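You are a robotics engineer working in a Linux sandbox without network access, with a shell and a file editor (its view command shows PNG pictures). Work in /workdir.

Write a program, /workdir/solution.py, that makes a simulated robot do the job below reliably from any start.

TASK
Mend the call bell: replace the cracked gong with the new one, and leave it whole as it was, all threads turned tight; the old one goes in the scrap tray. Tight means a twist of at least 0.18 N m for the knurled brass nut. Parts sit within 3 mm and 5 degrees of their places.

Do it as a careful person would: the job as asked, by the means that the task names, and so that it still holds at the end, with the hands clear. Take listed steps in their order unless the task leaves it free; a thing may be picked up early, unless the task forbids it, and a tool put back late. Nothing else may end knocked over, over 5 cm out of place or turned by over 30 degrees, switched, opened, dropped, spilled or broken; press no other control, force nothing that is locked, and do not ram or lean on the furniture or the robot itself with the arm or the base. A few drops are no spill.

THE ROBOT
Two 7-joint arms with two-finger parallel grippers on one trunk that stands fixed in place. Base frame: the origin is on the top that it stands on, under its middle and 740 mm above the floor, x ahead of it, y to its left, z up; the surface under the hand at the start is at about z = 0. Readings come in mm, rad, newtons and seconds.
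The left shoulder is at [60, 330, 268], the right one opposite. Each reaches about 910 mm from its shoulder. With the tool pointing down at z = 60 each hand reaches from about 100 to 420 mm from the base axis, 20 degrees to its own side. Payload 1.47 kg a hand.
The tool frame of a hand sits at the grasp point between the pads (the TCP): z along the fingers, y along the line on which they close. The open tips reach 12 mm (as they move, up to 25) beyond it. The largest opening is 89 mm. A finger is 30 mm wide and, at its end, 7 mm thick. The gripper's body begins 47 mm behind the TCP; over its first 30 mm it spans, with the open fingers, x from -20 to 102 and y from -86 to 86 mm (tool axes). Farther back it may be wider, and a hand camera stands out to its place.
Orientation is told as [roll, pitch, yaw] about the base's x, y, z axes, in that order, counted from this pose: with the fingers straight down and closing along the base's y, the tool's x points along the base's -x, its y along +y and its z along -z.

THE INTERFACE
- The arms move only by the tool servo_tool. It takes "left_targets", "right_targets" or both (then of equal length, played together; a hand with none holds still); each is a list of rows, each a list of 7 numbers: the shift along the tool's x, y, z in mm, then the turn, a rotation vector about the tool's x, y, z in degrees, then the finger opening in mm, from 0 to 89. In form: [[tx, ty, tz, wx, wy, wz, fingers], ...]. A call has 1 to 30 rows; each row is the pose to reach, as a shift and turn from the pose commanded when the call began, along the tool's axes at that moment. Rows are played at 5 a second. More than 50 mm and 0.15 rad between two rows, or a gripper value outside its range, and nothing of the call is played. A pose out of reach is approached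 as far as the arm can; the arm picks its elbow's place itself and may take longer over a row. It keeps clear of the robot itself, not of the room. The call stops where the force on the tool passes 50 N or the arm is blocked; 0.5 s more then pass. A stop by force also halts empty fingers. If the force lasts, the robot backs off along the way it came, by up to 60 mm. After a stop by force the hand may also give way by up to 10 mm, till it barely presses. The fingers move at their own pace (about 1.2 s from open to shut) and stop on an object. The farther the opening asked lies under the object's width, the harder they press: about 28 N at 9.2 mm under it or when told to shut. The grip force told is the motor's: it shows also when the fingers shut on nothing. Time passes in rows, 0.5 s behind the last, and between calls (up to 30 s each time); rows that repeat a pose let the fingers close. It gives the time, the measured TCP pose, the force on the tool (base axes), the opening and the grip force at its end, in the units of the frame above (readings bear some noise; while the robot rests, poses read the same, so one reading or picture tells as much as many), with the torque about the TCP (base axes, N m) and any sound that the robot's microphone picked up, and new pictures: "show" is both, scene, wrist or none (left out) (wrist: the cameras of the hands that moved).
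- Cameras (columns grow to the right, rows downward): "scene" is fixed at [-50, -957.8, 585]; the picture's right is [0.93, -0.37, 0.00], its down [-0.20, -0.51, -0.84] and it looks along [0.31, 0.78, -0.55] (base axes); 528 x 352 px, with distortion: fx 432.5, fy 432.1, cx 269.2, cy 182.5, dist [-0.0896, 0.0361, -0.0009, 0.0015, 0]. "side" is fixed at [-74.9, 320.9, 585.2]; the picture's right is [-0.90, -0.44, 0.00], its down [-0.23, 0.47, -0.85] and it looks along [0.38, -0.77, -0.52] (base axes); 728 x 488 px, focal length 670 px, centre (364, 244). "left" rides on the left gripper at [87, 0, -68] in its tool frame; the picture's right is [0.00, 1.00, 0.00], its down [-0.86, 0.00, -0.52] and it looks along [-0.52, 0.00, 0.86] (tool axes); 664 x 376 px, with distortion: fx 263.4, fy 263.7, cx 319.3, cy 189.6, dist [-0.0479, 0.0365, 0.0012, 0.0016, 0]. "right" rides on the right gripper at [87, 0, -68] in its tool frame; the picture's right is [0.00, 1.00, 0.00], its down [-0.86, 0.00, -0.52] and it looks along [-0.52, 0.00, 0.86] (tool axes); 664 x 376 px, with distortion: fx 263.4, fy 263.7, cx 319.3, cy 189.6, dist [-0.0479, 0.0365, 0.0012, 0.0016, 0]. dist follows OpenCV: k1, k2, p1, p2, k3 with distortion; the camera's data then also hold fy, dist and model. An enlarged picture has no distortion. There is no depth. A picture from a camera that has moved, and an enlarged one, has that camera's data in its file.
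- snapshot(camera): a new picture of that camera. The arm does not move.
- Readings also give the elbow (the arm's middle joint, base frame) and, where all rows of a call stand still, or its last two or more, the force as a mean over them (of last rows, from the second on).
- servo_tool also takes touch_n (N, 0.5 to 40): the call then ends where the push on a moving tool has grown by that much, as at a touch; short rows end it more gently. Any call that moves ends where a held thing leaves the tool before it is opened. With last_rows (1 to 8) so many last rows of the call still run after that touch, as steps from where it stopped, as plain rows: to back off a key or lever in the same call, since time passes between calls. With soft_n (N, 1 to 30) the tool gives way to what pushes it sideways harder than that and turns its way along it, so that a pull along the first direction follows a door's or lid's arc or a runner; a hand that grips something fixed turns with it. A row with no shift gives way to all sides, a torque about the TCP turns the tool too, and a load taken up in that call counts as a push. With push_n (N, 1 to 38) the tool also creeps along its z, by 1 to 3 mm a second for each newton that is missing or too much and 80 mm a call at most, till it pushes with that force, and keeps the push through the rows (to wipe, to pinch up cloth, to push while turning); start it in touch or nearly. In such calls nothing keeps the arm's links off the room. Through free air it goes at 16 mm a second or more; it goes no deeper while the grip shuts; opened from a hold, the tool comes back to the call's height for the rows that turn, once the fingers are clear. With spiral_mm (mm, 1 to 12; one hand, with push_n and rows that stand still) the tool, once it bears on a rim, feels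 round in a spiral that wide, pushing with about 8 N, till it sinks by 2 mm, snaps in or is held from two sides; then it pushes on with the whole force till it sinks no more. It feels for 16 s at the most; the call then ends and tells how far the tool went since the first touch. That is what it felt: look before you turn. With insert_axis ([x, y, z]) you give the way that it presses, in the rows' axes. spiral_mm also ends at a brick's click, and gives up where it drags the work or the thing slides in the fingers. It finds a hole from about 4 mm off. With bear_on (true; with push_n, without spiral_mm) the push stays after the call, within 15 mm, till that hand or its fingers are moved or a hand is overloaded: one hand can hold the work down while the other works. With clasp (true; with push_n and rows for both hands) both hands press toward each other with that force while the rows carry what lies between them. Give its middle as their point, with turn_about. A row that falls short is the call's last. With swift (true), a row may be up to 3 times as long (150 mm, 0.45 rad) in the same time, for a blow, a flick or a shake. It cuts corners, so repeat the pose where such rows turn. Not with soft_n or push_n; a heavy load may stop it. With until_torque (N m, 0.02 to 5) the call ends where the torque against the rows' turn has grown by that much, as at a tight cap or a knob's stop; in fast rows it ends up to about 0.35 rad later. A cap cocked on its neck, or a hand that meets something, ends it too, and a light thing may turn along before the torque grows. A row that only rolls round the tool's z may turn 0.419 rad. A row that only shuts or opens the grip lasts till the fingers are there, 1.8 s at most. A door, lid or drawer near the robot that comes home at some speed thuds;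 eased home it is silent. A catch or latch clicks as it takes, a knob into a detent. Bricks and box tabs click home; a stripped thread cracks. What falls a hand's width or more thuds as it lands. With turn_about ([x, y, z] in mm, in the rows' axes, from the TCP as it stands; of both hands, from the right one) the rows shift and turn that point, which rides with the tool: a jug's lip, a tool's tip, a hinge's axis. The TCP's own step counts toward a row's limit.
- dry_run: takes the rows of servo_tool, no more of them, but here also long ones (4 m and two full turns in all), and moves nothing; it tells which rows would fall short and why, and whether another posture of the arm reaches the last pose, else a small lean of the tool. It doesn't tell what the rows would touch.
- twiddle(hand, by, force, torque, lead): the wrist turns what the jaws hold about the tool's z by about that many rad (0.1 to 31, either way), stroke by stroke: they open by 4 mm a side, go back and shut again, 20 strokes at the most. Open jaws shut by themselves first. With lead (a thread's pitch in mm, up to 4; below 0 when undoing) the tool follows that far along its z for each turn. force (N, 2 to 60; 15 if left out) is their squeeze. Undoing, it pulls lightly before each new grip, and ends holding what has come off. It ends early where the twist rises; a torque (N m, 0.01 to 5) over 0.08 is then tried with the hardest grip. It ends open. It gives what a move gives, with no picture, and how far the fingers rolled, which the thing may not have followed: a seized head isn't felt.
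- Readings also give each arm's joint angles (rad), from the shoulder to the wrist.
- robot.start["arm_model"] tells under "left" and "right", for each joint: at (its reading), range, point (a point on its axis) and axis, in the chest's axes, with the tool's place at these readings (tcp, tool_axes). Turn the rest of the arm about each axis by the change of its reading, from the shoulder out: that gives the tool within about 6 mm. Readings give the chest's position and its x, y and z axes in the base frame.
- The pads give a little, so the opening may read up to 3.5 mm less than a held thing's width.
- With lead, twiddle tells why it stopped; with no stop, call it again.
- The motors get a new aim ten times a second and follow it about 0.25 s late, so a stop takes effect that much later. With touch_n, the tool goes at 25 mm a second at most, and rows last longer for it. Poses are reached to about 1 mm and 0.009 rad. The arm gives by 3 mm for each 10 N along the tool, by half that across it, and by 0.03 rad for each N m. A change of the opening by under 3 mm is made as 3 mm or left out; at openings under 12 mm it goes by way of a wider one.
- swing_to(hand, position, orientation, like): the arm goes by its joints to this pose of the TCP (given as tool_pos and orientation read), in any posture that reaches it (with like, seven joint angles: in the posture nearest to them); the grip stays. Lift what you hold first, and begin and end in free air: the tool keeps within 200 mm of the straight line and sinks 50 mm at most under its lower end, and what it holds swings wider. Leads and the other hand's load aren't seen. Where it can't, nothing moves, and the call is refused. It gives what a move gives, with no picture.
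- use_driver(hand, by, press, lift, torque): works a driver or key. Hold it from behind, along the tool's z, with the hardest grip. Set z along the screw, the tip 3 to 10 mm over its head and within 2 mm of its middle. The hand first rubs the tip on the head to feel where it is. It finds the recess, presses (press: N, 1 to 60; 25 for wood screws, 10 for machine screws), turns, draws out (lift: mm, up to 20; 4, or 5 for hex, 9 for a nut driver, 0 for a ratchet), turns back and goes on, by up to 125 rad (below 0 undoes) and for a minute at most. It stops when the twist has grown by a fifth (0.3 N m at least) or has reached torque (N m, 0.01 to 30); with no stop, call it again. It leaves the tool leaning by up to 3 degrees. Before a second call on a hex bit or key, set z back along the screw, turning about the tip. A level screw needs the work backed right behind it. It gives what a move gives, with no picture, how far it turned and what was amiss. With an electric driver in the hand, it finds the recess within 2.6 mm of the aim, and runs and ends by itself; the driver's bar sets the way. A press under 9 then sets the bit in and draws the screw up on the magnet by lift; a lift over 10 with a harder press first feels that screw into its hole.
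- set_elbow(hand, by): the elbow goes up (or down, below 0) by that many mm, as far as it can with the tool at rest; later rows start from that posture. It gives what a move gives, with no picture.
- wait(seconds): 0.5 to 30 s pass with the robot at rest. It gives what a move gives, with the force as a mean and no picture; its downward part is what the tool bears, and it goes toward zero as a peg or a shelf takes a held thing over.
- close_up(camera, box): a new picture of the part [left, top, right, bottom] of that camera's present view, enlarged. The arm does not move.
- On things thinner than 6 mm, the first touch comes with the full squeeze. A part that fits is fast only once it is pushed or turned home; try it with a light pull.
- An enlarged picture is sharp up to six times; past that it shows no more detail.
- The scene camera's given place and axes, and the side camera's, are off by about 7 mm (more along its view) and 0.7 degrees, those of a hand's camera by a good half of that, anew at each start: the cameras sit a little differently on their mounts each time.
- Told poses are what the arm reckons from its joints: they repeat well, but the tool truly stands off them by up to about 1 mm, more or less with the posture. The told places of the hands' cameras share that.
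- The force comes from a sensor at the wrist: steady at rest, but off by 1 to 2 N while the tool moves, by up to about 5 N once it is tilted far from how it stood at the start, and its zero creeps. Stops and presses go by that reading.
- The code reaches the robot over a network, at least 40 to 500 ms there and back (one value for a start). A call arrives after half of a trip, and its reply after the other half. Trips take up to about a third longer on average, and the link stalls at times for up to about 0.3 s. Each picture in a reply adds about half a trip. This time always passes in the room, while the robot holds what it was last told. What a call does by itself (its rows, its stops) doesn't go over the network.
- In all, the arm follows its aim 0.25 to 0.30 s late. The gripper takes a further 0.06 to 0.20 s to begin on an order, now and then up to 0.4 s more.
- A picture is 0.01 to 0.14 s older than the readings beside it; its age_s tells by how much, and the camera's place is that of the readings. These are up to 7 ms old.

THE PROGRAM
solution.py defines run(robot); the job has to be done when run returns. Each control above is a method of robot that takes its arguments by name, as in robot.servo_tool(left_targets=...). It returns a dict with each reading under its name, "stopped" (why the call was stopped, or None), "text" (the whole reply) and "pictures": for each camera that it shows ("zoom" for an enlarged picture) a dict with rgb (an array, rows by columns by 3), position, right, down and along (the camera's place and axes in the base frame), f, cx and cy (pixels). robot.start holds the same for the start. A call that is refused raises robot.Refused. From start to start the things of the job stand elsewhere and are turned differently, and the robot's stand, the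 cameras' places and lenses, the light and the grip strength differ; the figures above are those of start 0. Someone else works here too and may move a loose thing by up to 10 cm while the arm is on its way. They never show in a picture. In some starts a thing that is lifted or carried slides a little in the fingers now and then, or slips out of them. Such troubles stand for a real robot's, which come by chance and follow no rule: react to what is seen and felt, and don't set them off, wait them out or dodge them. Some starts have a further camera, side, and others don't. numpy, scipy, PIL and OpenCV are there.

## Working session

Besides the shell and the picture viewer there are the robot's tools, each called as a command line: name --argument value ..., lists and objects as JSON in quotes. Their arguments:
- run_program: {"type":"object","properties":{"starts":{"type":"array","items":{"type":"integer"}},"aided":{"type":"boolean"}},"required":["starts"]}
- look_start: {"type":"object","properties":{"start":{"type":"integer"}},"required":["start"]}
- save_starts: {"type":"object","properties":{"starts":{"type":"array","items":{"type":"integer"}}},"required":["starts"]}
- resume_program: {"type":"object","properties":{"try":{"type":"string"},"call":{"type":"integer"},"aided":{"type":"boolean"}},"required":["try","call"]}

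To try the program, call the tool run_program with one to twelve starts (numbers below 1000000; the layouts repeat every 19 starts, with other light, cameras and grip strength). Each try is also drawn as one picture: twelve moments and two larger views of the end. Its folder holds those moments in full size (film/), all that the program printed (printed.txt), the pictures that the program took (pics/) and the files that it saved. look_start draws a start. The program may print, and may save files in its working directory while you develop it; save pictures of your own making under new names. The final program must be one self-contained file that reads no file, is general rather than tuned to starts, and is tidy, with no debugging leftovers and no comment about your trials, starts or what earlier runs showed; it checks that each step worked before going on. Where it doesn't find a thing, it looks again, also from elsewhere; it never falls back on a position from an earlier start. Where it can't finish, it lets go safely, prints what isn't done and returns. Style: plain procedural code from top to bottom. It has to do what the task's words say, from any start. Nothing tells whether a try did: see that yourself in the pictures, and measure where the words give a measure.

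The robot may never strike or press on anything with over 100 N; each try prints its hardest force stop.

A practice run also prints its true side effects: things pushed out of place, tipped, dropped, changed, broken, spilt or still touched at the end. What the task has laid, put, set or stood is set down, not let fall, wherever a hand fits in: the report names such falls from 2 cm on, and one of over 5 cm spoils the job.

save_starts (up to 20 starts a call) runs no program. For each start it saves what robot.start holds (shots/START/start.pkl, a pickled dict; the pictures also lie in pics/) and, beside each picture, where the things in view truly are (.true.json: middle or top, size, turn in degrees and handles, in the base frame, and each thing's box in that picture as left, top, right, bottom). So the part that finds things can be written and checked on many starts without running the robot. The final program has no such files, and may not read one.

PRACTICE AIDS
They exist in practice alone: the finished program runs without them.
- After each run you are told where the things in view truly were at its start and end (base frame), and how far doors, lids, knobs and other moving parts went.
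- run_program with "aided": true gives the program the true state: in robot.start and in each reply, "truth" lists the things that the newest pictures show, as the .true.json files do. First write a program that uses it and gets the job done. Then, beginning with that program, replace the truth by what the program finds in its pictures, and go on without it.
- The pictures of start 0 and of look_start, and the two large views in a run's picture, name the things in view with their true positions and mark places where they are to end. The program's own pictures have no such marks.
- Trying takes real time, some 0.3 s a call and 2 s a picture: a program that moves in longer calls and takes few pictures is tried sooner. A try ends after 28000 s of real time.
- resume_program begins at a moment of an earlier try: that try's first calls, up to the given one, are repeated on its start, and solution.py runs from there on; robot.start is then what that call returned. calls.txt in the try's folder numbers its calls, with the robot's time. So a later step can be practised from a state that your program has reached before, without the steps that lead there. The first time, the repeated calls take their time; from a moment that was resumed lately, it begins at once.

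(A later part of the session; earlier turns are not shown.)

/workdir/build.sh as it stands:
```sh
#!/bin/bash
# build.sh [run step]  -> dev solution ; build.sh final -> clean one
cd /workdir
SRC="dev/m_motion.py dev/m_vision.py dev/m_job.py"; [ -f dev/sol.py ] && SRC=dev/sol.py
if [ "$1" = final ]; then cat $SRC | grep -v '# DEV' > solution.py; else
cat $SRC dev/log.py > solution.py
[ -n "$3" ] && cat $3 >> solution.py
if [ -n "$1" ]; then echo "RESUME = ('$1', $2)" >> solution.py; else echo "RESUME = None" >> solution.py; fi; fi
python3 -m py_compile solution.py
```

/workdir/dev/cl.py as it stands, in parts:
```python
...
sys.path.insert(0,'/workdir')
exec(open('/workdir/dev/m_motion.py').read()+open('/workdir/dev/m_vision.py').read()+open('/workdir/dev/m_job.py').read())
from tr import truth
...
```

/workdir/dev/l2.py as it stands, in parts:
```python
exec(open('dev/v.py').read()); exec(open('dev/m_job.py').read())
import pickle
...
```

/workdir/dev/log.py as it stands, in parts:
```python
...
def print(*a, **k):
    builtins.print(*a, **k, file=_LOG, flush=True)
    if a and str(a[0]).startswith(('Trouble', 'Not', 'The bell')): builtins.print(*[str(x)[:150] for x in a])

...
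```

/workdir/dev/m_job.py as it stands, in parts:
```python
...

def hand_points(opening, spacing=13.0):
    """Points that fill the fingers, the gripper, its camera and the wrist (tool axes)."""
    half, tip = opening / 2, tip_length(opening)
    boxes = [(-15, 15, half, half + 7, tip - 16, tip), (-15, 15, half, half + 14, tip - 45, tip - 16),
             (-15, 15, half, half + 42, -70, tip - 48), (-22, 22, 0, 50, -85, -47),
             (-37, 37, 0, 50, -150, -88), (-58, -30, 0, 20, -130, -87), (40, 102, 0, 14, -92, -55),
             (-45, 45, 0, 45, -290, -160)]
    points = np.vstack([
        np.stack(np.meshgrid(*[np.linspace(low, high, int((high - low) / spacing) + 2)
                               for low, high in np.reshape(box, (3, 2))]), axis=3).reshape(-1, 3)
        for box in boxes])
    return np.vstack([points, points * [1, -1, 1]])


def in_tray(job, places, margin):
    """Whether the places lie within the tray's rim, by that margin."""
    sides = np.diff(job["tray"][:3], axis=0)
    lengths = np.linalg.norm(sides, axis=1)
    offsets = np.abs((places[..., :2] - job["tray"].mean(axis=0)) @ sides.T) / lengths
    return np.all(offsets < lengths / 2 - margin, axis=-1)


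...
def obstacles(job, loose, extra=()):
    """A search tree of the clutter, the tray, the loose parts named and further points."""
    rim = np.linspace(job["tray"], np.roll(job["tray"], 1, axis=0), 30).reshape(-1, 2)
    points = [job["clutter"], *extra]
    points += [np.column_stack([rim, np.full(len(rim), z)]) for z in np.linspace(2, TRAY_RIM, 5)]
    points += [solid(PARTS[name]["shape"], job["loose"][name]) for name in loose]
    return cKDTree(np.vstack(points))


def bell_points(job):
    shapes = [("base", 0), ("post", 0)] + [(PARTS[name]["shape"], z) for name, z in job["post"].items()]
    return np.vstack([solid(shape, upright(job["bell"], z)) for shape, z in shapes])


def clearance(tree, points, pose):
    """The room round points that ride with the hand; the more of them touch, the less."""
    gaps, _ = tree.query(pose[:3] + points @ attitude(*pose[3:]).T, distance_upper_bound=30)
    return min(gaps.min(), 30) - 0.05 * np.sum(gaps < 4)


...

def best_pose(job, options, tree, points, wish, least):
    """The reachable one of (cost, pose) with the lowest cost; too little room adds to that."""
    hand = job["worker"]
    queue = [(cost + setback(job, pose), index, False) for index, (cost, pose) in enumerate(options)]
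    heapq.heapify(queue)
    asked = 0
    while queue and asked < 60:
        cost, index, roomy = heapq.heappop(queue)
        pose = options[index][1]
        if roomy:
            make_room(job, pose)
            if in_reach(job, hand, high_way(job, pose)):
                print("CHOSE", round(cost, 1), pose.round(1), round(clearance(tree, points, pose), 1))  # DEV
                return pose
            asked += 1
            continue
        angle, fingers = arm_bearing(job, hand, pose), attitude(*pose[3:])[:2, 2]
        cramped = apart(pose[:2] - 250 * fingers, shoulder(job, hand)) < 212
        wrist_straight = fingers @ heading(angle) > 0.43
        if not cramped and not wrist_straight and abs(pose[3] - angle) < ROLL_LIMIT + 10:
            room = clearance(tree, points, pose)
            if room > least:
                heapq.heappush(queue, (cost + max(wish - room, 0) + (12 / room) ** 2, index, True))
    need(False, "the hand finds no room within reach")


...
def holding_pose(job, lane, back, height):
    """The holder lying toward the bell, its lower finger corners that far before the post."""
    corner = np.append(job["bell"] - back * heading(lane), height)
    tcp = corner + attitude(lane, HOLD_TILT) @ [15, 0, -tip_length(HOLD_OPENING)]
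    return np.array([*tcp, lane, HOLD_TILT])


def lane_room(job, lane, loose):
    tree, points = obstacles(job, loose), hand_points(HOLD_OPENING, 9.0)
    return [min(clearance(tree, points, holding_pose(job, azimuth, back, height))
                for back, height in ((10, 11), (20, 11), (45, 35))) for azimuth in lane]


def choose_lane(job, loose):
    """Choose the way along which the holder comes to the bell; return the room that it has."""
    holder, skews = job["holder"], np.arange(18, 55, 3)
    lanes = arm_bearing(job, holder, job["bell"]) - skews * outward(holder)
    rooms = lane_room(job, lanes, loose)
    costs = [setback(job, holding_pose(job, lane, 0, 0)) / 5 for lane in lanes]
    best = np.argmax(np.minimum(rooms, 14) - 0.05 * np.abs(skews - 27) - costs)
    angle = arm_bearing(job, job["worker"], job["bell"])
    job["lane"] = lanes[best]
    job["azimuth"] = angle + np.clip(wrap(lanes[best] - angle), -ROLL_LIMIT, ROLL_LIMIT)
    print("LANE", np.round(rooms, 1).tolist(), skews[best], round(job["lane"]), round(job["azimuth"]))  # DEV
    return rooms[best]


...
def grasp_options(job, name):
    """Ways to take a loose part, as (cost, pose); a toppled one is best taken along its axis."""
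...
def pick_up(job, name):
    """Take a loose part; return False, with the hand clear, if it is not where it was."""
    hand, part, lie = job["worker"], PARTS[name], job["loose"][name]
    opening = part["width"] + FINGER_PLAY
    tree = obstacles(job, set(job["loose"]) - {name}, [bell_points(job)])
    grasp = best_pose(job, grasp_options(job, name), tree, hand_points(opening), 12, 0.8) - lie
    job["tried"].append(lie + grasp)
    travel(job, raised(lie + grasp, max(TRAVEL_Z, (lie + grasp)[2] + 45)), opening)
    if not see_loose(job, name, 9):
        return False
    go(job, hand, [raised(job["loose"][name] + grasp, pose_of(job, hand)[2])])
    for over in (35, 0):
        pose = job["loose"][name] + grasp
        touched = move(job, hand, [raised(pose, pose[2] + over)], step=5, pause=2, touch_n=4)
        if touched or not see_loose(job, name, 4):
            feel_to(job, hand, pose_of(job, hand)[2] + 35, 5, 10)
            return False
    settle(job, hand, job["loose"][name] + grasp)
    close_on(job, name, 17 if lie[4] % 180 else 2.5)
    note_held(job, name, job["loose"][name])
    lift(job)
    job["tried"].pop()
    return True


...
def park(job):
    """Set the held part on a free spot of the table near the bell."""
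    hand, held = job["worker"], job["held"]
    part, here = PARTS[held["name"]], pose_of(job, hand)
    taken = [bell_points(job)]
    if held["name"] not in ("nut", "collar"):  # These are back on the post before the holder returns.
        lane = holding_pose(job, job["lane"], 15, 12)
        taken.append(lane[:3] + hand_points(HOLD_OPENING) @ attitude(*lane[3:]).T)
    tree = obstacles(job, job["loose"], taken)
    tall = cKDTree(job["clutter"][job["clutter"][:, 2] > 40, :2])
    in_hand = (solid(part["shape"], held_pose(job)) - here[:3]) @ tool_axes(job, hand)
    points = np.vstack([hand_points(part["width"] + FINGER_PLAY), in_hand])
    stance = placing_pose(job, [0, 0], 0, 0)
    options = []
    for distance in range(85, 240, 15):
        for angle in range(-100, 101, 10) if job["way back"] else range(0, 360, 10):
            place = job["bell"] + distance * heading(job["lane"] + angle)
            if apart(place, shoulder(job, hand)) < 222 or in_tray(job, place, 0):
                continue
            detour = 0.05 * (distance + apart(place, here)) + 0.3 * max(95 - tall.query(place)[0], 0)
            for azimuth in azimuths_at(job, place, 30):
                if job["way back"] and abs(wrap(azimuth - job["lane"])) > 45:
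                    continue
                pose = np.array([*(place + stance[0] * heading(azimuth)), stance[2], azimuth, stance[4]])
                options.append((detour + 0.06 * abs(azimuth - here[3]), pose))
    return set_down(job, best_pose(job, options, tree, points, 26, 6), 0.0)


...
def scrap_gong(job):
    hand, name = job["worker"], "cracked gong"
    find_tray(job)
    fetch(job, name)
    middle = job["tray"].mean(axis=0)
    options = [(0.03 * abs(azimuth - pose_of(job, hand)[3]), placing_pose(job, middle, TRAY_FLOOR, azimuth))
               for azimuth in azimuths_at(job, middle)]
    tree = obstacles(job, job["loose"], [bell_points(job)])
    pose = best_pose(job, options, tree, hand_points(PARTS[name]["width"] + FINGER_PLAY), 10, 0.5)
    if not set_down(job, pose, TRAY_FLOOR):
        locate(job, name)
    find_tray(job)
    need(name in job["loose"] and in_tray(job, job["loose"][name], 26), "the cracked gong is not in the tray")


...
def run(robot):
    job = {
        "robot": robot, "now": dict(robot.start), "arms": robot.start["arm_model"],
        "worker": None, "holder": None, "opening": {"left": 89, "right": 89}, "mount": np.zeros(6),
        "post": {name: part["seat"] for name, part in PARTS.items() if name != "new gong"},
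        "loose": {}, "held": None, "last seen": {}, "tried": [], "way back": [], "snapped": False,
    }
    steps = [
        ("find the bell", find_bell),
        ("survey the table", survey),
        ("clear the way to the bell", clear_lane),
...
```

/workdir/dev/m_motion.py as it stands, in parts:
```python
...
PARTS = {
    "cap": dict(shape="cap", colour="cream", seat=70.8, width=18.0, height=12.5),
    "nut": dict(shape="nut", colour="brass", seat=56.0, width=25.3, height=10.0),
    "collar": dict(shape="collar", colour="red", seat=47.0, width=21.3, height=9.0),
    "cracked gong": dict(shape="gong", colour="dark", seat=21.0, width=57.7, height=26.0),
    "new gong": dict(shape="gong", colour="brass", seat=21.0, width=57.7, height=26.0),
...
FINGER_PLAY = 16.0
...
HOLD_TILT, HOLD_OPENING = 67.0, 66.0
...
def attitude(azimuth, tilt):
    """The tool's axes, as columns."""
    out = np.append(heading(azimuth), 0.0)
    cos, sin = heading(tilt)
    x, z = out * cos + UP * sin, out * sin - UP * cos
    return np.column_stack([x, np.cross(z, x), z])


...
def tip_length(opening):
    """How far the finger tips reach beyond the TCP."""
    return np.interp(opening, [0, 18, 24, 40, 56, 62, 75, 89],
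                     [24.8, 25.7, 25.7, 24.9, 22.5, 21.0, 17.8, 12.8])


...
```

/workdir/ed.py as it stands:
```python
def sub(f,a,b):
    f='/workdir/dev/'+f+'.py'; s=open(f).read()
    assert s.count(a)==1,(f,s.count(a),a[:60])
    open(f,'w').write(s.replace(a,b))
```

View /tmp/cl.png

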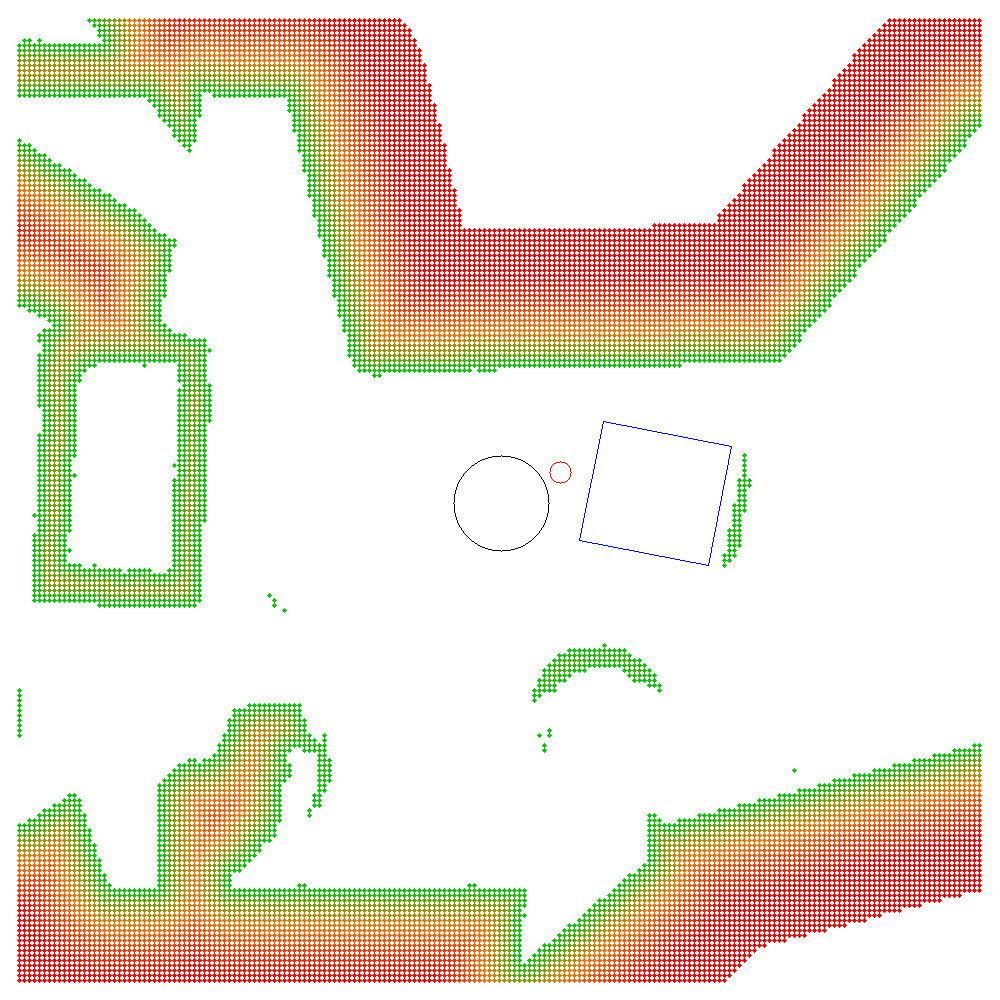

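```bash
cd /workdir && cp dev/m_job.py bak/m_job_048.py && cp dev/m_motion.py bak/m_motion_048.py && python3 - <<'E'
from ed import sub
s=open('dev/m_job.py').read()
a=s.index('def hand_points'); b=s.index('def in_tray')
s=s[:a]+'''def hand_boxes(opening):
    """Boxes, as x, y and z ranges in the tool's axes, round one of the hand's two like halves."""
    half, tip = opening / 2, tip_length(opening)
    finger = [(-15, 15, half, half + 7, tip - 16, tip), (-15, 15, half, half + 14, tip - 45, tip - 16),
              (-15, 15, half, half + 42, -70, tip - 48)]
    gripper = [(-22, 22, -50, 50, -85, -47), (-37, 37, -50, 50, -150, -88), (-58, -30, -20, 20, -130, -87)]
    camera, wrist = (40, 102, -14, 14, -92, -55), (-45, 45, -45, 45, -290, -160)
    return np.reshape([*finger, *gripper, camera, wrist], (-1, 3, 2))


def hand_points(pose, opening):
    """Points that fill a hand at that pose."""
    grids = [np.meshgrid(*[np.linspace(low, high, int((high - low) / 13) + 2) for low, high in box])
             for box in hand_boxes(opening)]
    points = np.vstack([np.stack(grid, axis=3).reshape(-1, 3) for grid in grids])
    return pose[:3] + np.vstack([points, points * [1, -1, 1]]) @ attitude(*pose[3:]).T


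'''+s[b:]
open('dev/m_job.py','w').write(s)
sub('m_job','''    """A search tree of the clutter, the tray, the loose parts named and further points."""''','''    """Points of the clutter, the tray and the loose parts named, with further ones."""''')
sub('m_job','''    return cKDTree(np.vstack(points))''','''    return np.vstack(points)''')
sub('m_job','''def clearance(tree, points, pose):
    """The room round points that ride with the hand; the more of them touch, the less."""
    gaps, _ = tree.query(pose[:3] + points @ attitude(*pose[3:]).T, distance_upper_bound=30)
    return min(gaps.min(), 30) - 0.05 * np.sum(gaps < 4)
''','''def clearance(points, boxes, pose):
    """The room, up to 30 mm, between the points and boxes that ride with the hand; below 0 they overlap."""
    local = (points - pose[:3]) @ attitude(*pose[3:])
    local[:, 1] = np.abs(local[:, 1])
    near = local[(np.abs(local[:, 0] - 20) < 115) & (local[:, 1] < 115), None]
    beyond = np.maximum(boxes[..., 0] - near, near - boxes[..., 1])
    gaps = np.linalg.norm(np.maximum(beyond, 0), axis=2) + np.minimum(beyond.max(axis=2), 0)
    return gaps.min(initial=30)
''')
sub('m_job','def best_pose(job, options, tree, points, wish, least):','def best_pose(job, options, points, boxes, wish, least):')
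sub('m_job','round(clearance(tree, points, pose), 1))  # DEV','round(clearance(points, boxes, pose), 1))  # DEV')
sub('m_job','room = clearance(tree, points, pose)','room = clearance(points, boxes, pose)')
sub('m_job','''    tree, points = obstacles(job, loose), hand_points(HOLD_OPENING, 9.0)
    return [min(clearance(tree, points, holding_pose''','''    points, boxes = obstacles(job, loose), hand_boxes(HOLD_OPENING)
    return [min(clearance(points, boxes, holding_pose''')
sub('m_job','''    tree = obstacles(job, set(job["loose"]) - {name}, [bell_points(job)])
    grasp = best_pose(job, grasp_options(job, name), tree, hand_points(opening), 12, 0.8) - lie''','''    points = obstacles(job, set(job["loose"]) - {name}, [bell_points(job)])
    grasp = best_pose(job, grasp_options(job, name), points, hand_boxes(opening), 12, -2) - lie''')
sub('m_job','''        lane = holding_pose(job, job["lane"], 15, 12)
        taken.append(lane[:3] + hand_points(HOLD_OPENING) @ attitude(*lane[3:]).T)
    tree = obstacles(job, job["loose"], taken)
''','''        taken.append(hand_points(holding_pose(job, job["lane"], 15, 12), HOLD_OPENING))
    points = obstacles(job, job["loose"], taken)
''')
sub('m_job','''    points = np.vstack([hand_points(part["width"] + FINGER_PLAY), in_hand])
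''','''    boxes = np.array([*hand_boxes(part["width"] + FINGER_PLAY), np.percentile(in_hand, [0, 100], axis=0).T])
''')
sub('m_job','best_pose(job, options, tree, points, 26, 6)','best_pose(job, options, points, boxes, 26, 6)')
sub('m_job','''    tree = obstacles(job, job["loose"], [bell_points(job)])
    pose = best_pose(job, options, tree, hand_points(PARTS[name]["width"] + FINGER_PLAY), 10, 0.5)''','''    points = obstacles(job, job["loose"], [bell_points(job)])
    pose = best_pose(job, options, points, hand_boxes(PARTS[name]["width"] + FINGER_PLAY), 10, -2)''')
sub('m_job','(12 / room) ** 2','(16 / (room + 3)) ** 2')
E
ls runs/*/job2.pkl | wc -l; ls runs/*/job2.pkl | tr '\n' ' '; grep -h "CHOSE" runs/03[3-5]*/log.txt | awk '{print $NF}' | sort -n | uniq -c | head -30; grep -h -m1 "LANE" runs/03[3-5]*/log.txt
```

```text
40
runs/024_start3/job2.pkl runs/025_start3/job2.pkl runs/027_start43/job2.pkl runs/027_start46/job2.pkl runs/027_start48/job2.pkl runs/027_start49/job2.pkl runs/027_start52/job2.pkl runs/027_start56/job2.pkl runs/028_start43/job2.pkl runs/028_start46/job2.pkl runs/028_start48/job2.pkl runs/028_start49/job2.pkl runs/028_start56/job2.pkl runs/030_start57/job2.pkl runs/030_start58/job2.pkl runs/030_start59/job2.pkl runs/030_start61/job2.pkl runs/030_start63/job2.pkl runs/030_start64/job2.pkl runs/030_start66/job2.pkl runs/030_start69/job2.pkl runs/030_start70/job2.pkl runs/030_start71/job2.pkl runs/030_start72/job2.pkl runs/030_start73/job2.pkl runs/031_start57/job2.pkl runs/031_start63/job2.pkl runs/031_start66/job2.pkl runs/031_start67/job2.pkl runs/031_start71/job2.pkl runs/031_start72/job2.pkl runs/034_start78/job2.pkl runs/034_start79/job2.pkl runs/034_start84/job2.pkl runs/034_start85/job2.pkl runs/034_start86/job2.pkl runs/034_start93/job2.pkl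 runs/035_start78/job2.pkl runs/035_start85/job2.pkl runs/035_start86/job2.pkl       2 10.1
      1 11.0
      2 11.5
      1 11.7
      1 11.9
      1 12.0
      1 12.6
      1 12.7
      1 13.0
      1 13.1
      1 13.2
      1 14.3
      1 18.1
      1 18.6
      1 19.5
      1 19.8
      1 20.9
      1 21.1
      1 21.6
      1 23.5
      1 23.9
      1 24.7
      1 24.9
      2 25.0
      2 25.2
      5 25.3
      2 25.6
      2 25.8
      1 25.9
      2 26.0
LANE [30.0, 30.0, 30.0, 30.0, 30.0, 30.0, 30.0, 30.0, 30.0, 30.0, 24.4, 17.9, 10.0] 27 -97 -97
LANE [30.0, 30.0, 30.0, 30.0, 30.0, 30.0, 30.0, 30.0, 30.0, 30.0, 30.0, 21.6, 13.0] 27 -94 -94
LANE [-0.6, -0.4, 0.5, 0.6, 1.8, 5.6, 7.2, 8.0, 9.7, 13.0, 13.4, 12.6, 10.5] 48 -118 -118
LANE [-0.6, -0.1, 0.2, -0.4, -0.4, 0.7, 0.6, 3.1, 3.4, 3.1, 3.0, 4.4, 7.6] 54 125 97
LANE [28.8, 30.0, 30.0, 30.0, 30.0, 30.0, 30.0, 30.0, 30.0, 30.0, 22.7, 16.7, 8.3] 27 -96 -96
LANE [2.9, 3.5, 4.4, 5.5, 1.2, -1.6, -5.5, -9.7, -15.5, -21.1, -25.8, -30.5, -31.1] 27 89 89
LANE [12.7, 14.8, 18.6, 24.3, 29.8, 30.0, 30.0, 30.0, 30.0, 30.0, 30.0, 18.4, 8.2] 27 -97 -97
LANE [30.0, 30.0, 30.0, 30.0, 30.0, 30.0, 30.0, 30.0, 30.0, 30.0, 30.0, 21.2, 11.0] 27 -94 -94
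LANE [27.8, 30.0, 30.0, 30.0, 30.0, 30.0, 30.0, 30.0, 30.0, 30.0, 22.7, 16.7, 8.3] 27 -96 -96
LANE [2.9, 3.4, 4.2, 4.4, 1.2, -1.5, -5.3, -9.6, -15.4, -21.1, -25.5, -30.3, -30.8] 27 89 89
```

```bash
cd /workdir && grep -n "tree\|hand_points\|hand_boxes" dev/m_job.py; cat > dev/cmpl.py <<'E'
import pickle, glob, numpy as np, time
def load(jobfile):
    g={}
    src=''.join(l for f in ('dev/m_motion.py','dev/m_vision.py',jobfile) for l in open(f) if '# DEV' not in l)
    exec(src,g); return g
A=load('bak/m_job_048.py'); B=load('dev/m_job.py')
np.set_printoptions(precision=0,suppress=True,linewidth=200)
for f in sorted(glob.glob('runs/0[23]*/job2.pkl')):
    j=pickle.load(open(f,'rb'))
    if 'arms' not in j or 'tried' not in j: 
        j['arms']=pickle.load(open(f.replace('job2','start'),'rb'))['arm_model']; j['tried']=[]
    try:
        out=[]
        for G in (A,B):
            t=time.time()
            r=G['choose_lane'](j,j['loose']); l=j['lane']; r0=G['choose_lane'](j,[]); l0=j['lane']
            sk=np.arange(18,55,3); lanes=G['arm_bearing'](j,j['holder'],j['bell'])-sk*G['outward'](j['holder'])
            out.append((round(r,1),round(l),round(r0,1),round(l0),np.array(G['lane_room'](j,lanes,[])),round(time.time()-t,2)))
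        s=int(f.split('start')[1].split('/')[0])
        print(f[5:17],s%19,[float(x) for x in out[0][:4]],[float(x) for x in out[1][:4]],out[0][5],out[1][5])
        if out[1][2]<12: print('    ',out[0][4],'\n    ',out[1][4])
    except Exception as e: print(f,'ERR',repr(e)[:80])
E
python3 -m dev.cmpl
```

```text
5:def hand_boxes(opening):
15:def hand_points(pose, opening):
18:             for box in hand_boxes(opening)]
297:    points, boxes = obstacles(job, loose), hand_boxes(HOLD_OPENING)
460:    grasp = best_pose(job, grasp_options(job, name), points, hand_boxes(opening), 12, -2) - lie
524:        taken.append(hand_points(holding_pose(job, job["lane"], 15, 12), HOLD_OPENING))
528:    boxes = np.array([*hand_boxes(part["width"] + FINGER_PLAY), np.percentile(in_hand, [0, 100], axis=0).T])
667:    pose = best_pose(job, options, points, hand_boxes(PARTS[name]["width"] + FINGER_PLAY), 10, -2)
runs/024_start3/job2.pkl ERR KeyError('loose')
runs/025_start3/job2.pkl ERR KeyError('loose')
runs/027_start43/job2.pkl ERR KeyError('loose')
runs/027_start46/job2.pkl ERR KeyError('loose')
runs/027_start48/job2.pkl ERR KeyError('loose')
runs/027_start49/job2.pkl ERR KeyError('loose')
runs/027_start52/job2.pkl ERR KeyError('loose')
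runs/027_start56/job2.pkl ERR KeyError('loose')
028_start43/ 5 [7.1, -125.0, 30.0, -101.0] [7.0, -125.0, 30.0, -101.0] 0.41 0.25
028_start46/ 8 [2.1, 115.0, 2.1, 115.0] [0.5, 112.0, 0.5, 112.0] 0.38 0.35
     [ 0.  1. -1. -0. -0.  1.  1.  0.  1.  2.  1.  1.  1.] 
     [ -7. -10. -12. -12. -12.  -8.  -5.  -1.   0.   0.  -0.   0.   1.]
028_start48/ 10 [4.0, 92.0, 4.0, 92.0] [3.9, 86.0, 3.9, 86.0] 0.59 0.7
     [  3.   4.   4.   4.   4.   2.  -0.  -3.  -6. -11. -16. -20. -26.] 
     [  3.   3.   4.   4.   4.  -2.  -8. -16. -24. -30. -35. -40. -40.]
028_start49/ 11 [17.7, -94.0, 30.0, -94.0] [17.7, -94.0, 30.0, -94.0] 0.56 0.14
028_start56/ 18 [30.0, -94.0, 30.0, -94.0] [30.0, -94.0, 30.0, -94.0] 0.57 0.15
030_start57/ 0 [15.0, -119.0, 30.0, -98.0] [15.0, -119.0, 30.0, -98.0] 0.33 0.14
030_start58/ 1 [14.9, -102.0, 30.0, -102.0] [14.9, -102.0, 30.0, -102.0] 0.36 0.12
030_start59/ 2 [30.0, -94.0, 30.0, -94.0] [30.0, -94.0, 30.0, -94.0] 0.63 0.18
030_start61/ 4 [9.3, -90.0, 30.0, -99.0] [9.3, -90.0, 30.0, -99.0] 0.39 0.14
030_start63/ 6 [14.1, -116.0, 30.0, -95.0] [14.1, -116.0, 30.0, -95.0] 0.38 0.14
030_start64/ 7 [4.9, -123.0, 30.0, -96.0] [4.5, -123.0, 30.0, -96.0] 0.47 0.15
030_start66/ 9 [30.0, -97.0, 30.0, -97.0] [30.0, -97.0, 30.0, -97.0] 0.44 0.18
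030_start69/ 12 [17.0, -94.0, 30.0, -97.0] [16.9, -94.0, 30.0, -97.0] 0.61 0.15
030_start70/ 13 [13.4, -119.0, 30.0, -101.0] [13.2, -119.0, 30.0, -101.0] 0.39 0.14
030_start71/ 14 [1.0, 88.0, 1.0, 88.0] [-0.1, 115.0, -0.1, 115.0] 0.43 0.22
     [ 1.  0. -1. -1. -0. -0. -0.  1.  0.  0.  1.  1.  2.] 
     [ -3.  -6.  -9. -11. -12. -13. -13. -11.  -4.  -0.  -0.  -0.  -0.]
030_start72/ 15 [9.8, -91.0, 30.0, -100.0] [9.8, -91.0, 30.0, -100.0] 0.8 0.15
030_start73/ 16 [30.0, -97.0, 30.0, -97.0] [30.0, -97.0, 30.0, -97.0] 0.46 0.14
031_start57/ 0 [15.0, -119.0, 30.0, -98.0] [15.0, -119.0, 30.0, -98.0] 0.37 0.14
031_start63/ 6 [15.2, -122.0, 30.0, -95.0] [15.2, -122.0, 30.0, -95.0] 0.43 0.13
031_start66/ 9 [30.0, -97.0, 30.0, -97.0] [30.0, -97.0, 30.0, -97.0] 0.37 0.16
031_start67/ 10 [4.8, 89.0, 4.8, 89.0] [4.3, 89.0, 4.3, 89.0] 0.71 0.63
     [  3.   4.   4.   5.   1.  -2.  -6. -11. -16. -21. -27. -30. -31.] 
     [  3.   3.   4.   4.  -4. -13. -22. -31. -37. -43. -44. -45. -44.]
031_start71/ 14 [8.6, 124.0, 8.6, 124.0] [8.1, 124.0, 8.1, 124.0] 0.52 0.21
     [-1. -1. -1. -1. -0.  0.  0.  1.  5.  3.  3.  5.  9.] 
     [ -9. -12. -12. -12. -12. -12.  -7.   0.   3.   3.   3.   4.   8.]
031_start72/ 15 [9.8, -91.0, 30.0, -100.0] [9.8, -91.0, 30.0, -100.0] 0.49 0.14
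034_start78/ 2 [30.0, -94.0, 30.0, -94.0] [30.0, -94.0, 30.0, -94.0] 0.61 0.16
034_start79/ 3 [13.4, -118.0, 30.0, -97.0] [13.2, -118.0, 30.0, -97.0] 0.68 0.17
034_start84/ 8 [7.6, 125.0, 7.6, 125.0] [7.6, 125.0, 7.6, 125.0] 0.38 0.2
     [-1. -0.  0. -0. -0.  1.  1.  3.  3.  3.  3.  4.  8.] 
     [ -6. -10. -12. -12. -12.  -9.  -2.   3.   3.   3.   3.   4.   8.]
034_start85/ 9 [30.0, -96.0, 30.0, -96.0] [30.0, -96.0, 30.0, -96.0] 0.63 0.2
034_start86/ 10 [5.5, 89.0, 5.5, 89.0] [5.0, 89.0, 5.0, 89.0] 0.65 0.65
     [  3.   4.   4.   6.   1.  -2.  -5. -10. -16. -21. -26. -30. -31.] 
     [  3.   3.   4.   5.  -3. -11. -21. -30. -37. -42. -44. -45. -44.]
034_start93/ 17 [24.3, -97.0, 30.0, -97.0] [24.3, -97.0, 30.0, -97.0] 0.43 0.17
035_start78/ 2 [30.0, -94.0, 30.0, -94.0] [30.0, -94.0, 30.0, -94.0] 0.59 0.18
035_start85/ 9 [30.0, -96.0, 30.0, -96.0] [30.0, -96.0, 30.0, -96.0] 0.61 0.21
035_start86/ 10 [4.4, 89.0, 4.4, 89.0] [4.2, 86.0, 4.2, 86.0] 0.6 0.66
     [  3.   3.   4.   4.   1.  -1.  -5. -10. -15. -21. -26. -30. -31.] 
     [  3.   3.   4.   3.  -3. -11. -21. -30. -37. -42. -44. -45. -44.]
```

```bash
cd /workdir && ./build.sh && df -h /workdir | tail -1 && du -sh runs && cat summ.py
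```

```text
/dev/vda        252G  3.8G   78G   5% /
2.3G	runs
import sys,re,glob
for d in sorted(sum([glob.glob('runs/'+a+'*') for a in sys.argv[1:]],[])):
    print('==',d); base=None; last=''; step=''; out=[]; nut=None; by=None; snug=None
    for l in open(d+'/log.txt'):
        if l.startswith('STEP'):
            step=l.split()[1]
            if 'tighten' in l and nut is not None: snug=nut-by
            if 'fit_cap' in l and snug is not None: out.append('past-snug %d'%((snug-(nut-by)+180)%360-180))
        if l.startswith('   #'): last=' '.join(l.split()[:3])+(' spiral' if 'first touch' in l else '')
        m=re.search(r'nut \[[^]]*\] y(-?\d+)',l)
        if m and 'TRUE' in l: nut=int(m[1])
        m=re.search(r'base \[(-?\d+), (-?\d+), (\d+)\] y(-?\d+) t(\d+)',l)
        if m:
            b=list(map(int,m.groups())); by=b[3]
            if base and (abs(b[0]-base[0])+abs(b[1]-base[1])>=3 or abs(b[3]-base[3])>=4 or b[4]>1 or b[2]>41):
                out.append(f's{step} {last} base{[x-y for x,y in zip(b,base)]}'); base=b
            base=base or b
        if l.startswith('TWIST'): out.append('T'+l.split()[1])
        if l.startswith('Trouble'): out.append(f's{step} {last} '+l.strip())
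        if l.startswith('INHAND'): out.append(re.sub(r'\s+',' ',l[7:].strip()))
        if l.startswith('LIE'): out.append(re.sub(r'\s+',' ',l.strip()) if float(re.search(r'\d\.\d+',l)[0])>0.9 else 'x')
        if 'heard' in l and not re.search(r'heard: (pop|snap)\s*$',l): out.append(last+' '+l[l.index('heard'):].strip()[:30])
    print(' | '.join(out)[:1500])
```

run_program --starts '[114,115,117,118,119,120,121,122,124,128]' --aided true

```text
start 114: the program ran to its end; ended at 858 s after 350 calls; force stops 0; side effects: none; picture: runs/049_start114/film.png
truly, at the start (base frame, mm): gong middle [199.0, -174.0, 13.0], turned -5.0 degrees; red collar middle [270.0, -280.0, 51.0], turned -90.0 degrees; knurled brass nut middle [270.0, -280.0, 61.0], turned -90.0 degrees; cream plunger cap middle [270.0, -280.0, 77.0], turned -90.0 degrees; cracked gong middle [270.0, -280.0, 34.0], turned -90.0 degrees; scrap top [303.0, -460.0, 4.0], turned -60.0 degrees; call bell leaflet middle [512.0, -314.0, 133.0], turned -86.0 degrees; scrap tray middle [303.0, -460.0, 15.0], turned -60.0 degrees; brown cover frame middle [300.0, 95.0, 5.0], turned -3.0 degrees; black bell base middle [270.0, -280.0, 40.0], turned -90.0 degrees; green fuse carrier middle [390.0, 250.0, 11.0], turned -91.0 degrees
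truly, at the end (base frame, mm): gong middle [269.0, -283.0, 34.0], turned 35.0 degrees; red collar middle [268.0, -284.0, 51.0], turned -74.0 degrees; knurled brass nut middle [268.0, -283.0, 61.0], turned -96.0 degrees; cream plunger cap middle [268.0, -283.0, 77.0], turned -126.0 degrees; cracked gong middle [305.0, -461.0, 17.0], turned -91.0 degrees; scrap top [303.0, -460.0, 4.0], turned -60.0 degrees; black bell base middle [268.0, -283.0, 40.0], turned -91.0 degrees; call bell leaflet middle [512.0, -314.0, 133.0], turned -86.0 degrees; brown fan knob middle [195.0, 225.0, 7.0], turned -92.0 degrees; brown cover frame middle [300.0, 95.0, 5.0], turned -3.0 degrees; red lens middle [310.0, 225.0, 6.0], turned -90.0 degrees; scrap tray middle [303.0, -460.0, 15.0], turned -60.0 degrees; green fuse carrier middle [390.0, 250.0, 11.0], turned -91.0 degrees
The bell is mended and the cracked gong is in the scrap tray.

start 115: the program ran to its end; ended at 919 s after 343 calls; force stops 0; side effects: none; picture: runs/049_start115/film.png
truly, at the start (base frame, mm): gong middle [264.0, -218.0, 13.0], turned -156.0 degrees; red collar middle [270.0, -430.0, 51.0], turned -90.0 degrees; knurled brass nut middle [270.0, -430.0, 61.0], turned -90.0 degrees; cream plunger cap middle [270.0, -430.0, 77.0], turned -90.0 degrees; cracked gong middle [270.0, -430.0, 34.0], turned -90.0 degrees; scrap top [298.0, -643.0, 4.0], turned -105.0 degrees; green fuse carrier middle [390.0, 100.0, 11.0], turned -91.0 degrees; brown cover frame middle [300.0, -55.0, 5.0], turned -3.0 degrees; red lens middle [310.0, 75.0, 6.0], turned -90.0 degrees; scrap tray middle [298.0, -643.0, 15.0], turned -105.0 degrees; switch board leaflet middle [569.0, 300.0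, 133.0], turned -90.0 degrees; black bell base middle [270.0, -430.0, 40.0], turned -90.0 degrees
truly, at the end (base frame, mm): gong middle [269.0, -431.0, 34.0], turned -158.0 degrees; red collar middle [268.0, -431.0, 51.0], turned -99.0 degrees; knurled brass nut middle [268.0, -430.0, 61.0], turned 36.0 degrees; cream plunger cap middle [268.0, -430.0, 77.0], turned -91.0 degrees; cracked gong middle [297.0, -643.0, 17.0], turned -39.0 degrees; scrap top [298.0, -643.0, 4.0], turned -105.0 degrees; black bell base middle [268.0, -430.0, 40.0], turned -87.0 degrees; brown fan knob middle [195.0, 75.0, 7.0], turned -92.0 degrees; red lens middle [310.0, 75.0, 6.0], turned -90.0 degrees; green fuse carrier middle [390.0, 100.0, 11.0], turned -91.0 degrees; call bell leaflet middle [559.0, -522.0, 133.0], turned -90.0 degrees; scrap tray middle [298.0, -643.0, 15.0], turned -105.0 degrees; brown cover frame middle [300.0, -55.0, 5.0], turned -3.0 degrees; switch board leaflet middle [569.0, 300.0, 133.0], turned -90.0 degrees
The bell is mended and the cracked gong is in the scrap tray.

start 117: the program ran to its end; ended at 855 s after 334 calls; force stops 0; side effects: none; picture: runs/049_start117/film.png
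truly, at the start (base frame, mm): gong middle [293.0, -249.0, 13.0], turned -54.0 degrees; red collar middle [320.0, -380.0, 51.0], turned -90.0 degrees; knurled brass nut middle [320.0, -380.0, 61.0], turned -90.0 degrees; cream plunger cap middle [320.0, -380.0, 77.0], turned -90.0 degrees; cracked gong middle [320.0, -380.0, 34.0], turned -90.0 degrees; scrap top [270.0, -589.0, 4.0], turned -112.0 degrees; brown cover frame middle [350.0, -5.0, 5.0], turned -3.0 degrees; red lens middle [360.0, 125.0, 6.0], turned -90.0 degrees; call bell leaflet middle [590.0, -393.0, 133.0], turned -83.0 degrees; green fuse carrier middle [440.0, 150.0, 11.0], turned -91.0 degrees; scrap tray middle [270.0, -589.0, 15.0], turned -112.0 degrees; black bell base middle [320.0, -380.0, 40.0], turned -90.0 degrees; brown fan knob middle [245.0, 125.0, 7.0], turned -92.0 degrees
truly, at the end (base frame, mm): gong middle [321.0, -381.0, 34.0], turned -68.0 degrees; red collar middle [320.0, -382.0, 51.0], turned -107.0 degrees; knurled brass nut middle [320.0, -381.0, 61.0], turned -146.0 degrees; cream plunger cap middle [320.0, -381.0, 77.0], turned -94.0 degrees; cracked gong middle [270.0, -591.0, 17.0], turned -131.0 degrees; scrap top [270.0, -589.0, 4.0], turned -112.0 degrees; black bell base middle [320.0, -381.0, 40.0], turned -100.0 degrees; brown fan knob middle [245.0, 125.0, 7.0], turned -92.0 degrees; red lens middle [360.0, 125.0, 6.0], turned -90.0 degrees; call bell leaflet middle [590.0, -393.0, 133.0], turned -83.0 degrees; brown cover frame middle [350.0, -5.0, 5.0], turned -3.0 degrees; scrap tray middle [270.0, -589.0, 15.0], turned -112.0 degrees; green fuse carrier middle [440.0, 150.0, 11.0], turned -91.0 degrees
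The bell is mended and the cracked gong is in the scrap tray.

start 118: the program ran to its end; ended at 838 s after 296 calls; force stops 0; side effects: none; picture: runs/049_start118/film.png
truly, at the start (base frame, mm): gong middle [340.0, -224.0, 13.0], turned -38.0 degrees; red collar middle [270.0, -330.0, 51.0], turned -90.0 degrees; knurled brass nut middle [270.0, -330.0, 61.0], turned -90.0 degrees; cream plunger cap middle [270.0, -330.0, 77.0], turned -90.0 degrees; cracked gong middle [270.0, -330.0, 34.0], turned -90.0 degrees; scrap top [286.0, -509.0, 4.0], turned -121.0 degrees; call bell leaflet middle [514.0, -418.0, 133.0], turned -91.0 degrees; brown cover frame middle [300.0, 45.0, 5.0], turned -3.0 degrees; scrap tray middle [286.0, -509.0, 15.0], turned -121.0 degrees; green fuse carrier middle [390.0, 200.0, 11.0], turned -91.0 degrees; red lens middle [310.0, 175.0, 6.0], turned -90.0 degrees; black bell base middle [270.0, -330.0, 40.0], turned -90.0 degrees
truly, at the end (base frame, mm): gong middle [270.0, -330.0, 34.0], turned -50.0 degrees; red collar middle [270.0, -330.0, 51.0], turned -9.0 degrees; knurled brass nut middle [270.0, -330.0, 61.0], turned 61.0 degrees; cream plunger cap middle [270.0, -330.0, 77.0], turned -71.0 degrees; cracked gong middle [283.0, -508.0, 17.0], turned -67.0 degrees; scrap top [286.0, -509.0, 4.0], turned -121.0 degrees; black bell base middle [270.0, -330.0, 40.0], turned -101.0 degrees; brown fan knob middle [195.0, 175.0, 7.0], turned -92.0 degrees; red lens middle [310.0, 175.0, 6.0], turned -90.0 degrees; call bell leaflet middle [514.0, -418.0, 133.0], turned -91.0 degrees; brown cover frame middle [300.0, 45.0, 5.0], turned -3.0 degrees; green fuse carrier middle [390.0, 200.0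, 11.0], turned -91.0 degrees; scrap tray middle [286.0, -509.0, 15.0], turned -121.0 degrees
The bell is mended and the cracked gong is in the scrap tray.

start 119: the program ran to its end; ended at 802 s after 312 calls; force stops 0; side effects: none; picture: runs/049_start119/film.png
truly, at the start (base frame, mm): gong middle [291.0, -246.0, 13.0], turned -110.0 degrees; red collar middle [270.0, -380.0, 51.0], turned -90.0 degrees; knurled brass nut middle [270.0, -380.0, 61.0], turned -90.0 degrees; cream plunger cap middle [270.0, -380.0, 77.0], turned -90.0 degrees; cracked gong middle [270.0, -380.0, 34.0], turned -90.0 degrees; scrap top [255.0, -590.0, 4.0], turned -80.0 degrees; brown cover frame middle [300.0, -5.0, 5.0], turned -3.0 degrees; scrap tray middle [255.0, -590.0, 15.0], turned -80.0 degrees; green fuse carrier middle [390.0, 150.0, 11.0], turned -91.0 degrees; call bell leaflet middle [529.0, -464.0, 133.0], turned -89.0 degrees; brown fan knob middle [195.0, 125.0, 7.0], turned -92.0 degrees
truly, at the end (base frame, mm): gong middle [268.0, -380.0, 34.0], turned -115.0 degrees; red collar middle [267.0, -380.0, 51.0], turned -86.0 degrees; knurled brass nut middle [268.0, -380.0, 61.0], turned -99.0 degrees; cream plunger cap middle [268.0, -380.0, 77.0], turned -62.0 degrees; cracked gong middle [255.0, -592.0, 17.0], turned -90.0 degrees; scrap top [255.0, -590.0, 4.0], turned -80.0 degrees; black bell base middle [268.0, -380.0, 40.0], turned -92.0 degrees; brown fan knob middle [195.0, 125.0, 7.0], turned -92.0 degrees; red lens middle [310.0, 125.0, 6.0], turned -90.0 degrees; call bell leaflet middle [529.0, -464.0, 133.0], turned -89.0 degrees; green fuse carrier middle [390.0, 150.0, 11.0], turned -91.0 degrees; brown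 cover frame middle [300.0, -5.0, 5.0], turned -3.0 degrees; scrap tray middle [255.0, -590.0, 15.0], turned -80.0 degrees
The bell is mended and the cracked gong is in the scrap tray.

start 120: the program ran to its end; ended at 819 s after 333 calls; force stops 0; side effects: none; picture: runs/049_start120/film.png
truly, at the start (base frame, mm): gong middle [248.0, -229.0, 13.0], turned 176.0 degrees; red collar middle [320.0, -330.0, 51.0], turned -90.0 degrees; knurled brass nut middle [320.0, -330.0, 61.0], turned -90.0 degrees; cream plunger cap middle [320.0, -330.0, 77.0], turned -90.0 degrees; cracked gong middle [320.0, -330.0, 34.0], turned -90.0 degrees; scrap top [263.0, -503.0, 4.0], turned -75.0 degrees; call bell leaflet middle [549.0, -452.0, 133.0], turned -90.0 degrees; black bell base middle [320.0, -330.0, 40.0], turned -90.0 degrees; brown cover frame middle [350.0, 45.0, 5.0], turned -3.0 degrees; scrap tray middle [263.0, -503.0, 15.0], turned -75.0 degrees; green fuse carrier middle [440.0, 200.0, 11.0], turned -91.0 degrees; red lens middle [360.0, 175.0, 6.0], turned -90.0 degrees
truly, at the end (base frame, mm): gong middle [318.0, -330.0, 34.0], turned 174.0 degrees; red collar middle [317.0, -330.0, 51.0], turned -104.0 degrees; knurled brass nut middle [318.0, -330.0, 61.0], turned -110.0 degrees; cream plunger cap middle [318.0, -330.0, 77.0], turned -109.0 degrees; cracked gong middle [264.0, -503.0, 17.0], turned -103.0 degrees; scrap top [263.0, -503.0, 4.0], turned -75.0 degrees; black bell base middle [318.0, -330.0, 40.0], turned -89.0 degrees; brown fan knob middle [245.0, 175.0, 7.0], turned -92.0 degrees; red lens middle [360.0, 175.0, 6.0], turned -90.0 degrees; call bell leaflet middle [549.0, -452.0, 133.0],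 turned -90.0 degrees; scrap tray middle [263.0, -503.0, 15.0], turned -75.0 degrees; brown cover frame middle [350.0, 45.0, 5.0], turned -3.0 degrees; green fuse carrier middle [440.0, 200.0, 11.0], turned -91.0 degrees
The bell is mended and the cracked gong is in the scrap tray.

start 121: the program ran to its end; ended at 914 s after 340 calls; force stops 0; side effects: none; picture: runs/049_start121/film.png
truly, at the start (base frame, mm): gong middle [352.0, -177.0, 13.0], turned -51.0 degrees; red collar middle [320.0, -330.0, 51.0], turned -90.0 degrees; knurled brass nut middle [320.0, -330.0, 61.0], turned -90.0 degrees; cream plunger cap middle [320.0, -330.0, 77.0], turned -90.0 degrees; cracked gong middle [320.0, -330.0, 34.0], turned -90.0 degrees; scrap top [288.0, -542.0, 4.0], turned -112.0 degrees; black bell base middle [320.0, -330.0, 40.0], turned -90.0 degrees; call bell leaflet middle [586.0, -358.0, 133.0], turned -94.0 degrees; brown cover frame middle [350.0, 45.0, 5.0], turned -3.0 degrees; scrap tray middle [288.0, -542.0, 15.0], turned -112.0 degrees; red lens middle [360.0, 175.0, 6.0], turned -90.0 degrees; green fuse carrier middle [440.0, 200.0, 11.0], turned -91.0 degrees
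truly, at the end (base frame, mm): gong middle [318.0, -332.0, 34.0], turned -51.0 degrees; red collar middle [317.0, -333.0, 51.0], turned -115.0 degrees; knurled brass nut middle [317.0, -332.0, 61.0], turned -131.0 degrees; cream plunger cap middle [317.0, -332.0, 77.0], turned -108.0 degrees; cracked gong middle [288.0, -543.0, 17.0], turned -66.0 degrees; scrap top [288.0, -542.0, 4.0], turned -112.0 degrees; black bell base middle [317.0, -332.0, 40.0], turned -97.0 degrees; brown fan knob middle [245.0, 175.0, 7.0], turned -92.0 degrees; red lens middle [360.0, 175.0, 6.0], turned -90.0 degrees; brown cover frame middle [350.0, 45.0, 5.0], turned -3.0 degrees; call bell leaflet middle [586.0, -358.0, 133.0], turned -94.0 degrees; scrap tray middle [288.0, -542.0, 15.0], turned -112.0 degrees; green fuse carrier middle [440.0, 200.0, 11.0], turned -91.0 degrees
The bell is mended and the cracked gong is in the scrap tray.

start 122: the program ran to its end; ended at 977 s after 367 calls; force stops 0; side effects: none; picture: runs/049_start122/film.png
truly, at the start (base frame, mm): gong middle [195.0, 315.0, 13.0], turned -140.0 degrees; red collar middle [220.0, 120.0, 51.0], turned -90.0 degrees; knurled brass nut middle [220.0, 120.0, 61.0], turned -90.0 degrees; cream plunger cap middle [220.0, 120.0, 77.0], turned -90.0 degrees; cracked gong middle [220.0, 120.0, 34.0], turned -90.0 degrees; scrap top [159.0, -47.0, 4.0], turned -112.0 degrees; call bell leaflet middle [487.0, 174.0, 133.0], turned -88.0 degrees; green fuse carrier middle [340.0, 650.0, 11.0], turned -91.0 degrees; brown cover frame middle [250.0, 495.0, 5.0], turned -3.0 degrees; red lens middle [260.0, 625.0, 6.0], turned -90.0 degrees; brown fan knob middle [145.0, 625.0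, 7.0], turned -92.0 degrees; black bell base middle [220.0, 120.0, 40.0], turned -90.0 degrees; switch board leaflet middle [519.0, 850.0, 133.0], turned -90.0 degrees; scrap tray middle [159.0, -47.0, 15.0], turned -112.0 degrees
truly, at the end (base frame, mm): gong middle [218.0, 120.0, 34.0], turned -116.0 degrees; red collar middle [219.0, 121.0, 51.0], turned -126.0 degrees; knurled brass nut middle [218.0, 121.0, 61.0], turned -49.0 degrees; cream plunger cap middle [218.0, 121.0, 77.0], turned -97.0 degrees; cracked gong middle [158.0, -48.0, 17.0], turned -162.0 degrees; scrap top [159.0, -47.0, 4.0], turned -112.0 degrees; black bell base middle [218.0, 121.0, 40.0], turned -97.0 degrees; call bell leaflet middle [487.0, 174.0, 133.0], turned -88.0 degrees; scrap tray middle [159.0, -47.0, 15.0], turned -112.0 degrees
Trouble: the cracked gong slipped out of the fingers.
The bell is mended and the cracked gong is in the scrap tray.

start 124: the program ran to its end; ended at 866 s after 318 calls; force stops 0; side effects: none; picture: runs/049_start124/film.png
truly, at the start (base frame, mm): gong middle [418.0, 258.0, 13.0], turned 40.0 degrees; red collar middle [311.0, 141.0, 51.0], turned -135.0 degrees; knurled brass nut middle [311.0, 141.0, 61.0], turned -135.0 degrees; cream plunger cap middle [311.0, 141.0, 77.0], turned -135.0 degrees; cracked gong middle [311.0, 141.0, 34.0], turned -135.0 degrees; scrap top [170.0, 8.0, 4.0], turned -119.0 degrees; call bell leaflet middle [533.0, -20.0, 133.0], turned -135.0 degrees; black bell base middle [311.0, 141.0, 40.0], turned -135.0 degrees; brown cover frame middle [598.0, 385.0, 5.0], turned -48.0 degrees; scrap tray middle [170.0, 8.0, 15.0], turned -119.0 degrees; brown fan knob middle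 [615.0, 552.0, 7.0], turned -137.0 degrees
truly, at the end (base frame, mm): gong middle [311.0, 144.0, 34.0], turned 24.0 degrees; red collar middle [311.0, 144.0, 51.0], turned -164.0 degrees; knurled brass nut middle [312.0, 143.0, 61.0], turned -72.0 degrees; cream plunger cap middle [312.0, 143.0, 77.0], turned -123.0 degrees; cracked gong middle [171.0, 8.0, 17.0], turned -158.0 degrees; scrap top [170.0, 8.0, 4.0], turned -119.0 degrees; black bell base middle [312.0, 143.0, 40.0], turned -149.0 degrees; scrap tray middle [170.0, 8.0, 15.0], turned -119.0 degrees; call bell leaflet middle [533.0, -20.0, 133.0], turned -135.0 degrees
The bell is mended and the cracked gong is in the scrap tray.

start 128: the program ran to its end; ended at 1047 s after 397 calls; force stops 0; side effects: none; picture: runs/049_start128/film.png
truly, at the start (base frame, mm): gong middle [250.0, 252.0, 13.0], turned 164.0 degrees; red collar middle [220.0, 120.0, 51.0], turned -90.0 degrees; knurled brass nut middle [220.0, 120.0, 61.0], turned -90.0 degrees; cream plunger cap middle [220.0, 120.0, 77.0], turned -90.0 degrees; cracked gong middle [220.0, 120.0, 34.0], turned -90.0 degrees; scrap top [162.0, -45.0, 4.0], turned -121.0 degrees; call bell leaflet middle [487.0, 112.0, 133.0], turned -86.0 degrees; green fuse carrier middle [340.0, 650.0, 11.0], turned -91.0 degrees; brown cover frame middle [250.0, 495.0, 5.0], turned -3.0 degrees; black bell base middle [220.0, 120.0, 40.0], turned -90.0 degrees; scrap tray middle [162.0, -45.0, 15.0], turned -121.0 degrees; switch board leaflet middle [519.0, 850.0, 133.0], turned -90.0 degrees
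truly, at the end (base frame, mm): gong middle [218.0, 124.0, 34.0], turned 154.0 degrees; red collar middle [218.0, 124.0, 51.0], turned -123.0 degrees; knurled brass nut middle [218.0, 124.0, 61.0], turned 39.0 degrees; cream plunger cap middle [218.0, 124.0, 77.0], turned -97.0 degrees; cracked gong middle [161.0, -47.0, 17.0], turned -124.0 degrees; scrap top [162.0, -45.0, 4.0], turned -121.0 degrees; black bell base middle [218.0, 124.0, 40.0], turned -95.0 degrees; call bell leaflet middle [487.0, 112.0, 133.0], turned -86.0 degrees; scrap tray middle [162.0, -45.0, 15.0], turned -121.0 degrees
Trouble: the nut slipped out of the fingers.
Trouble: the left hand fell short of its aim.
The bell is mended and the cracked gong is in the scrap tray.
```

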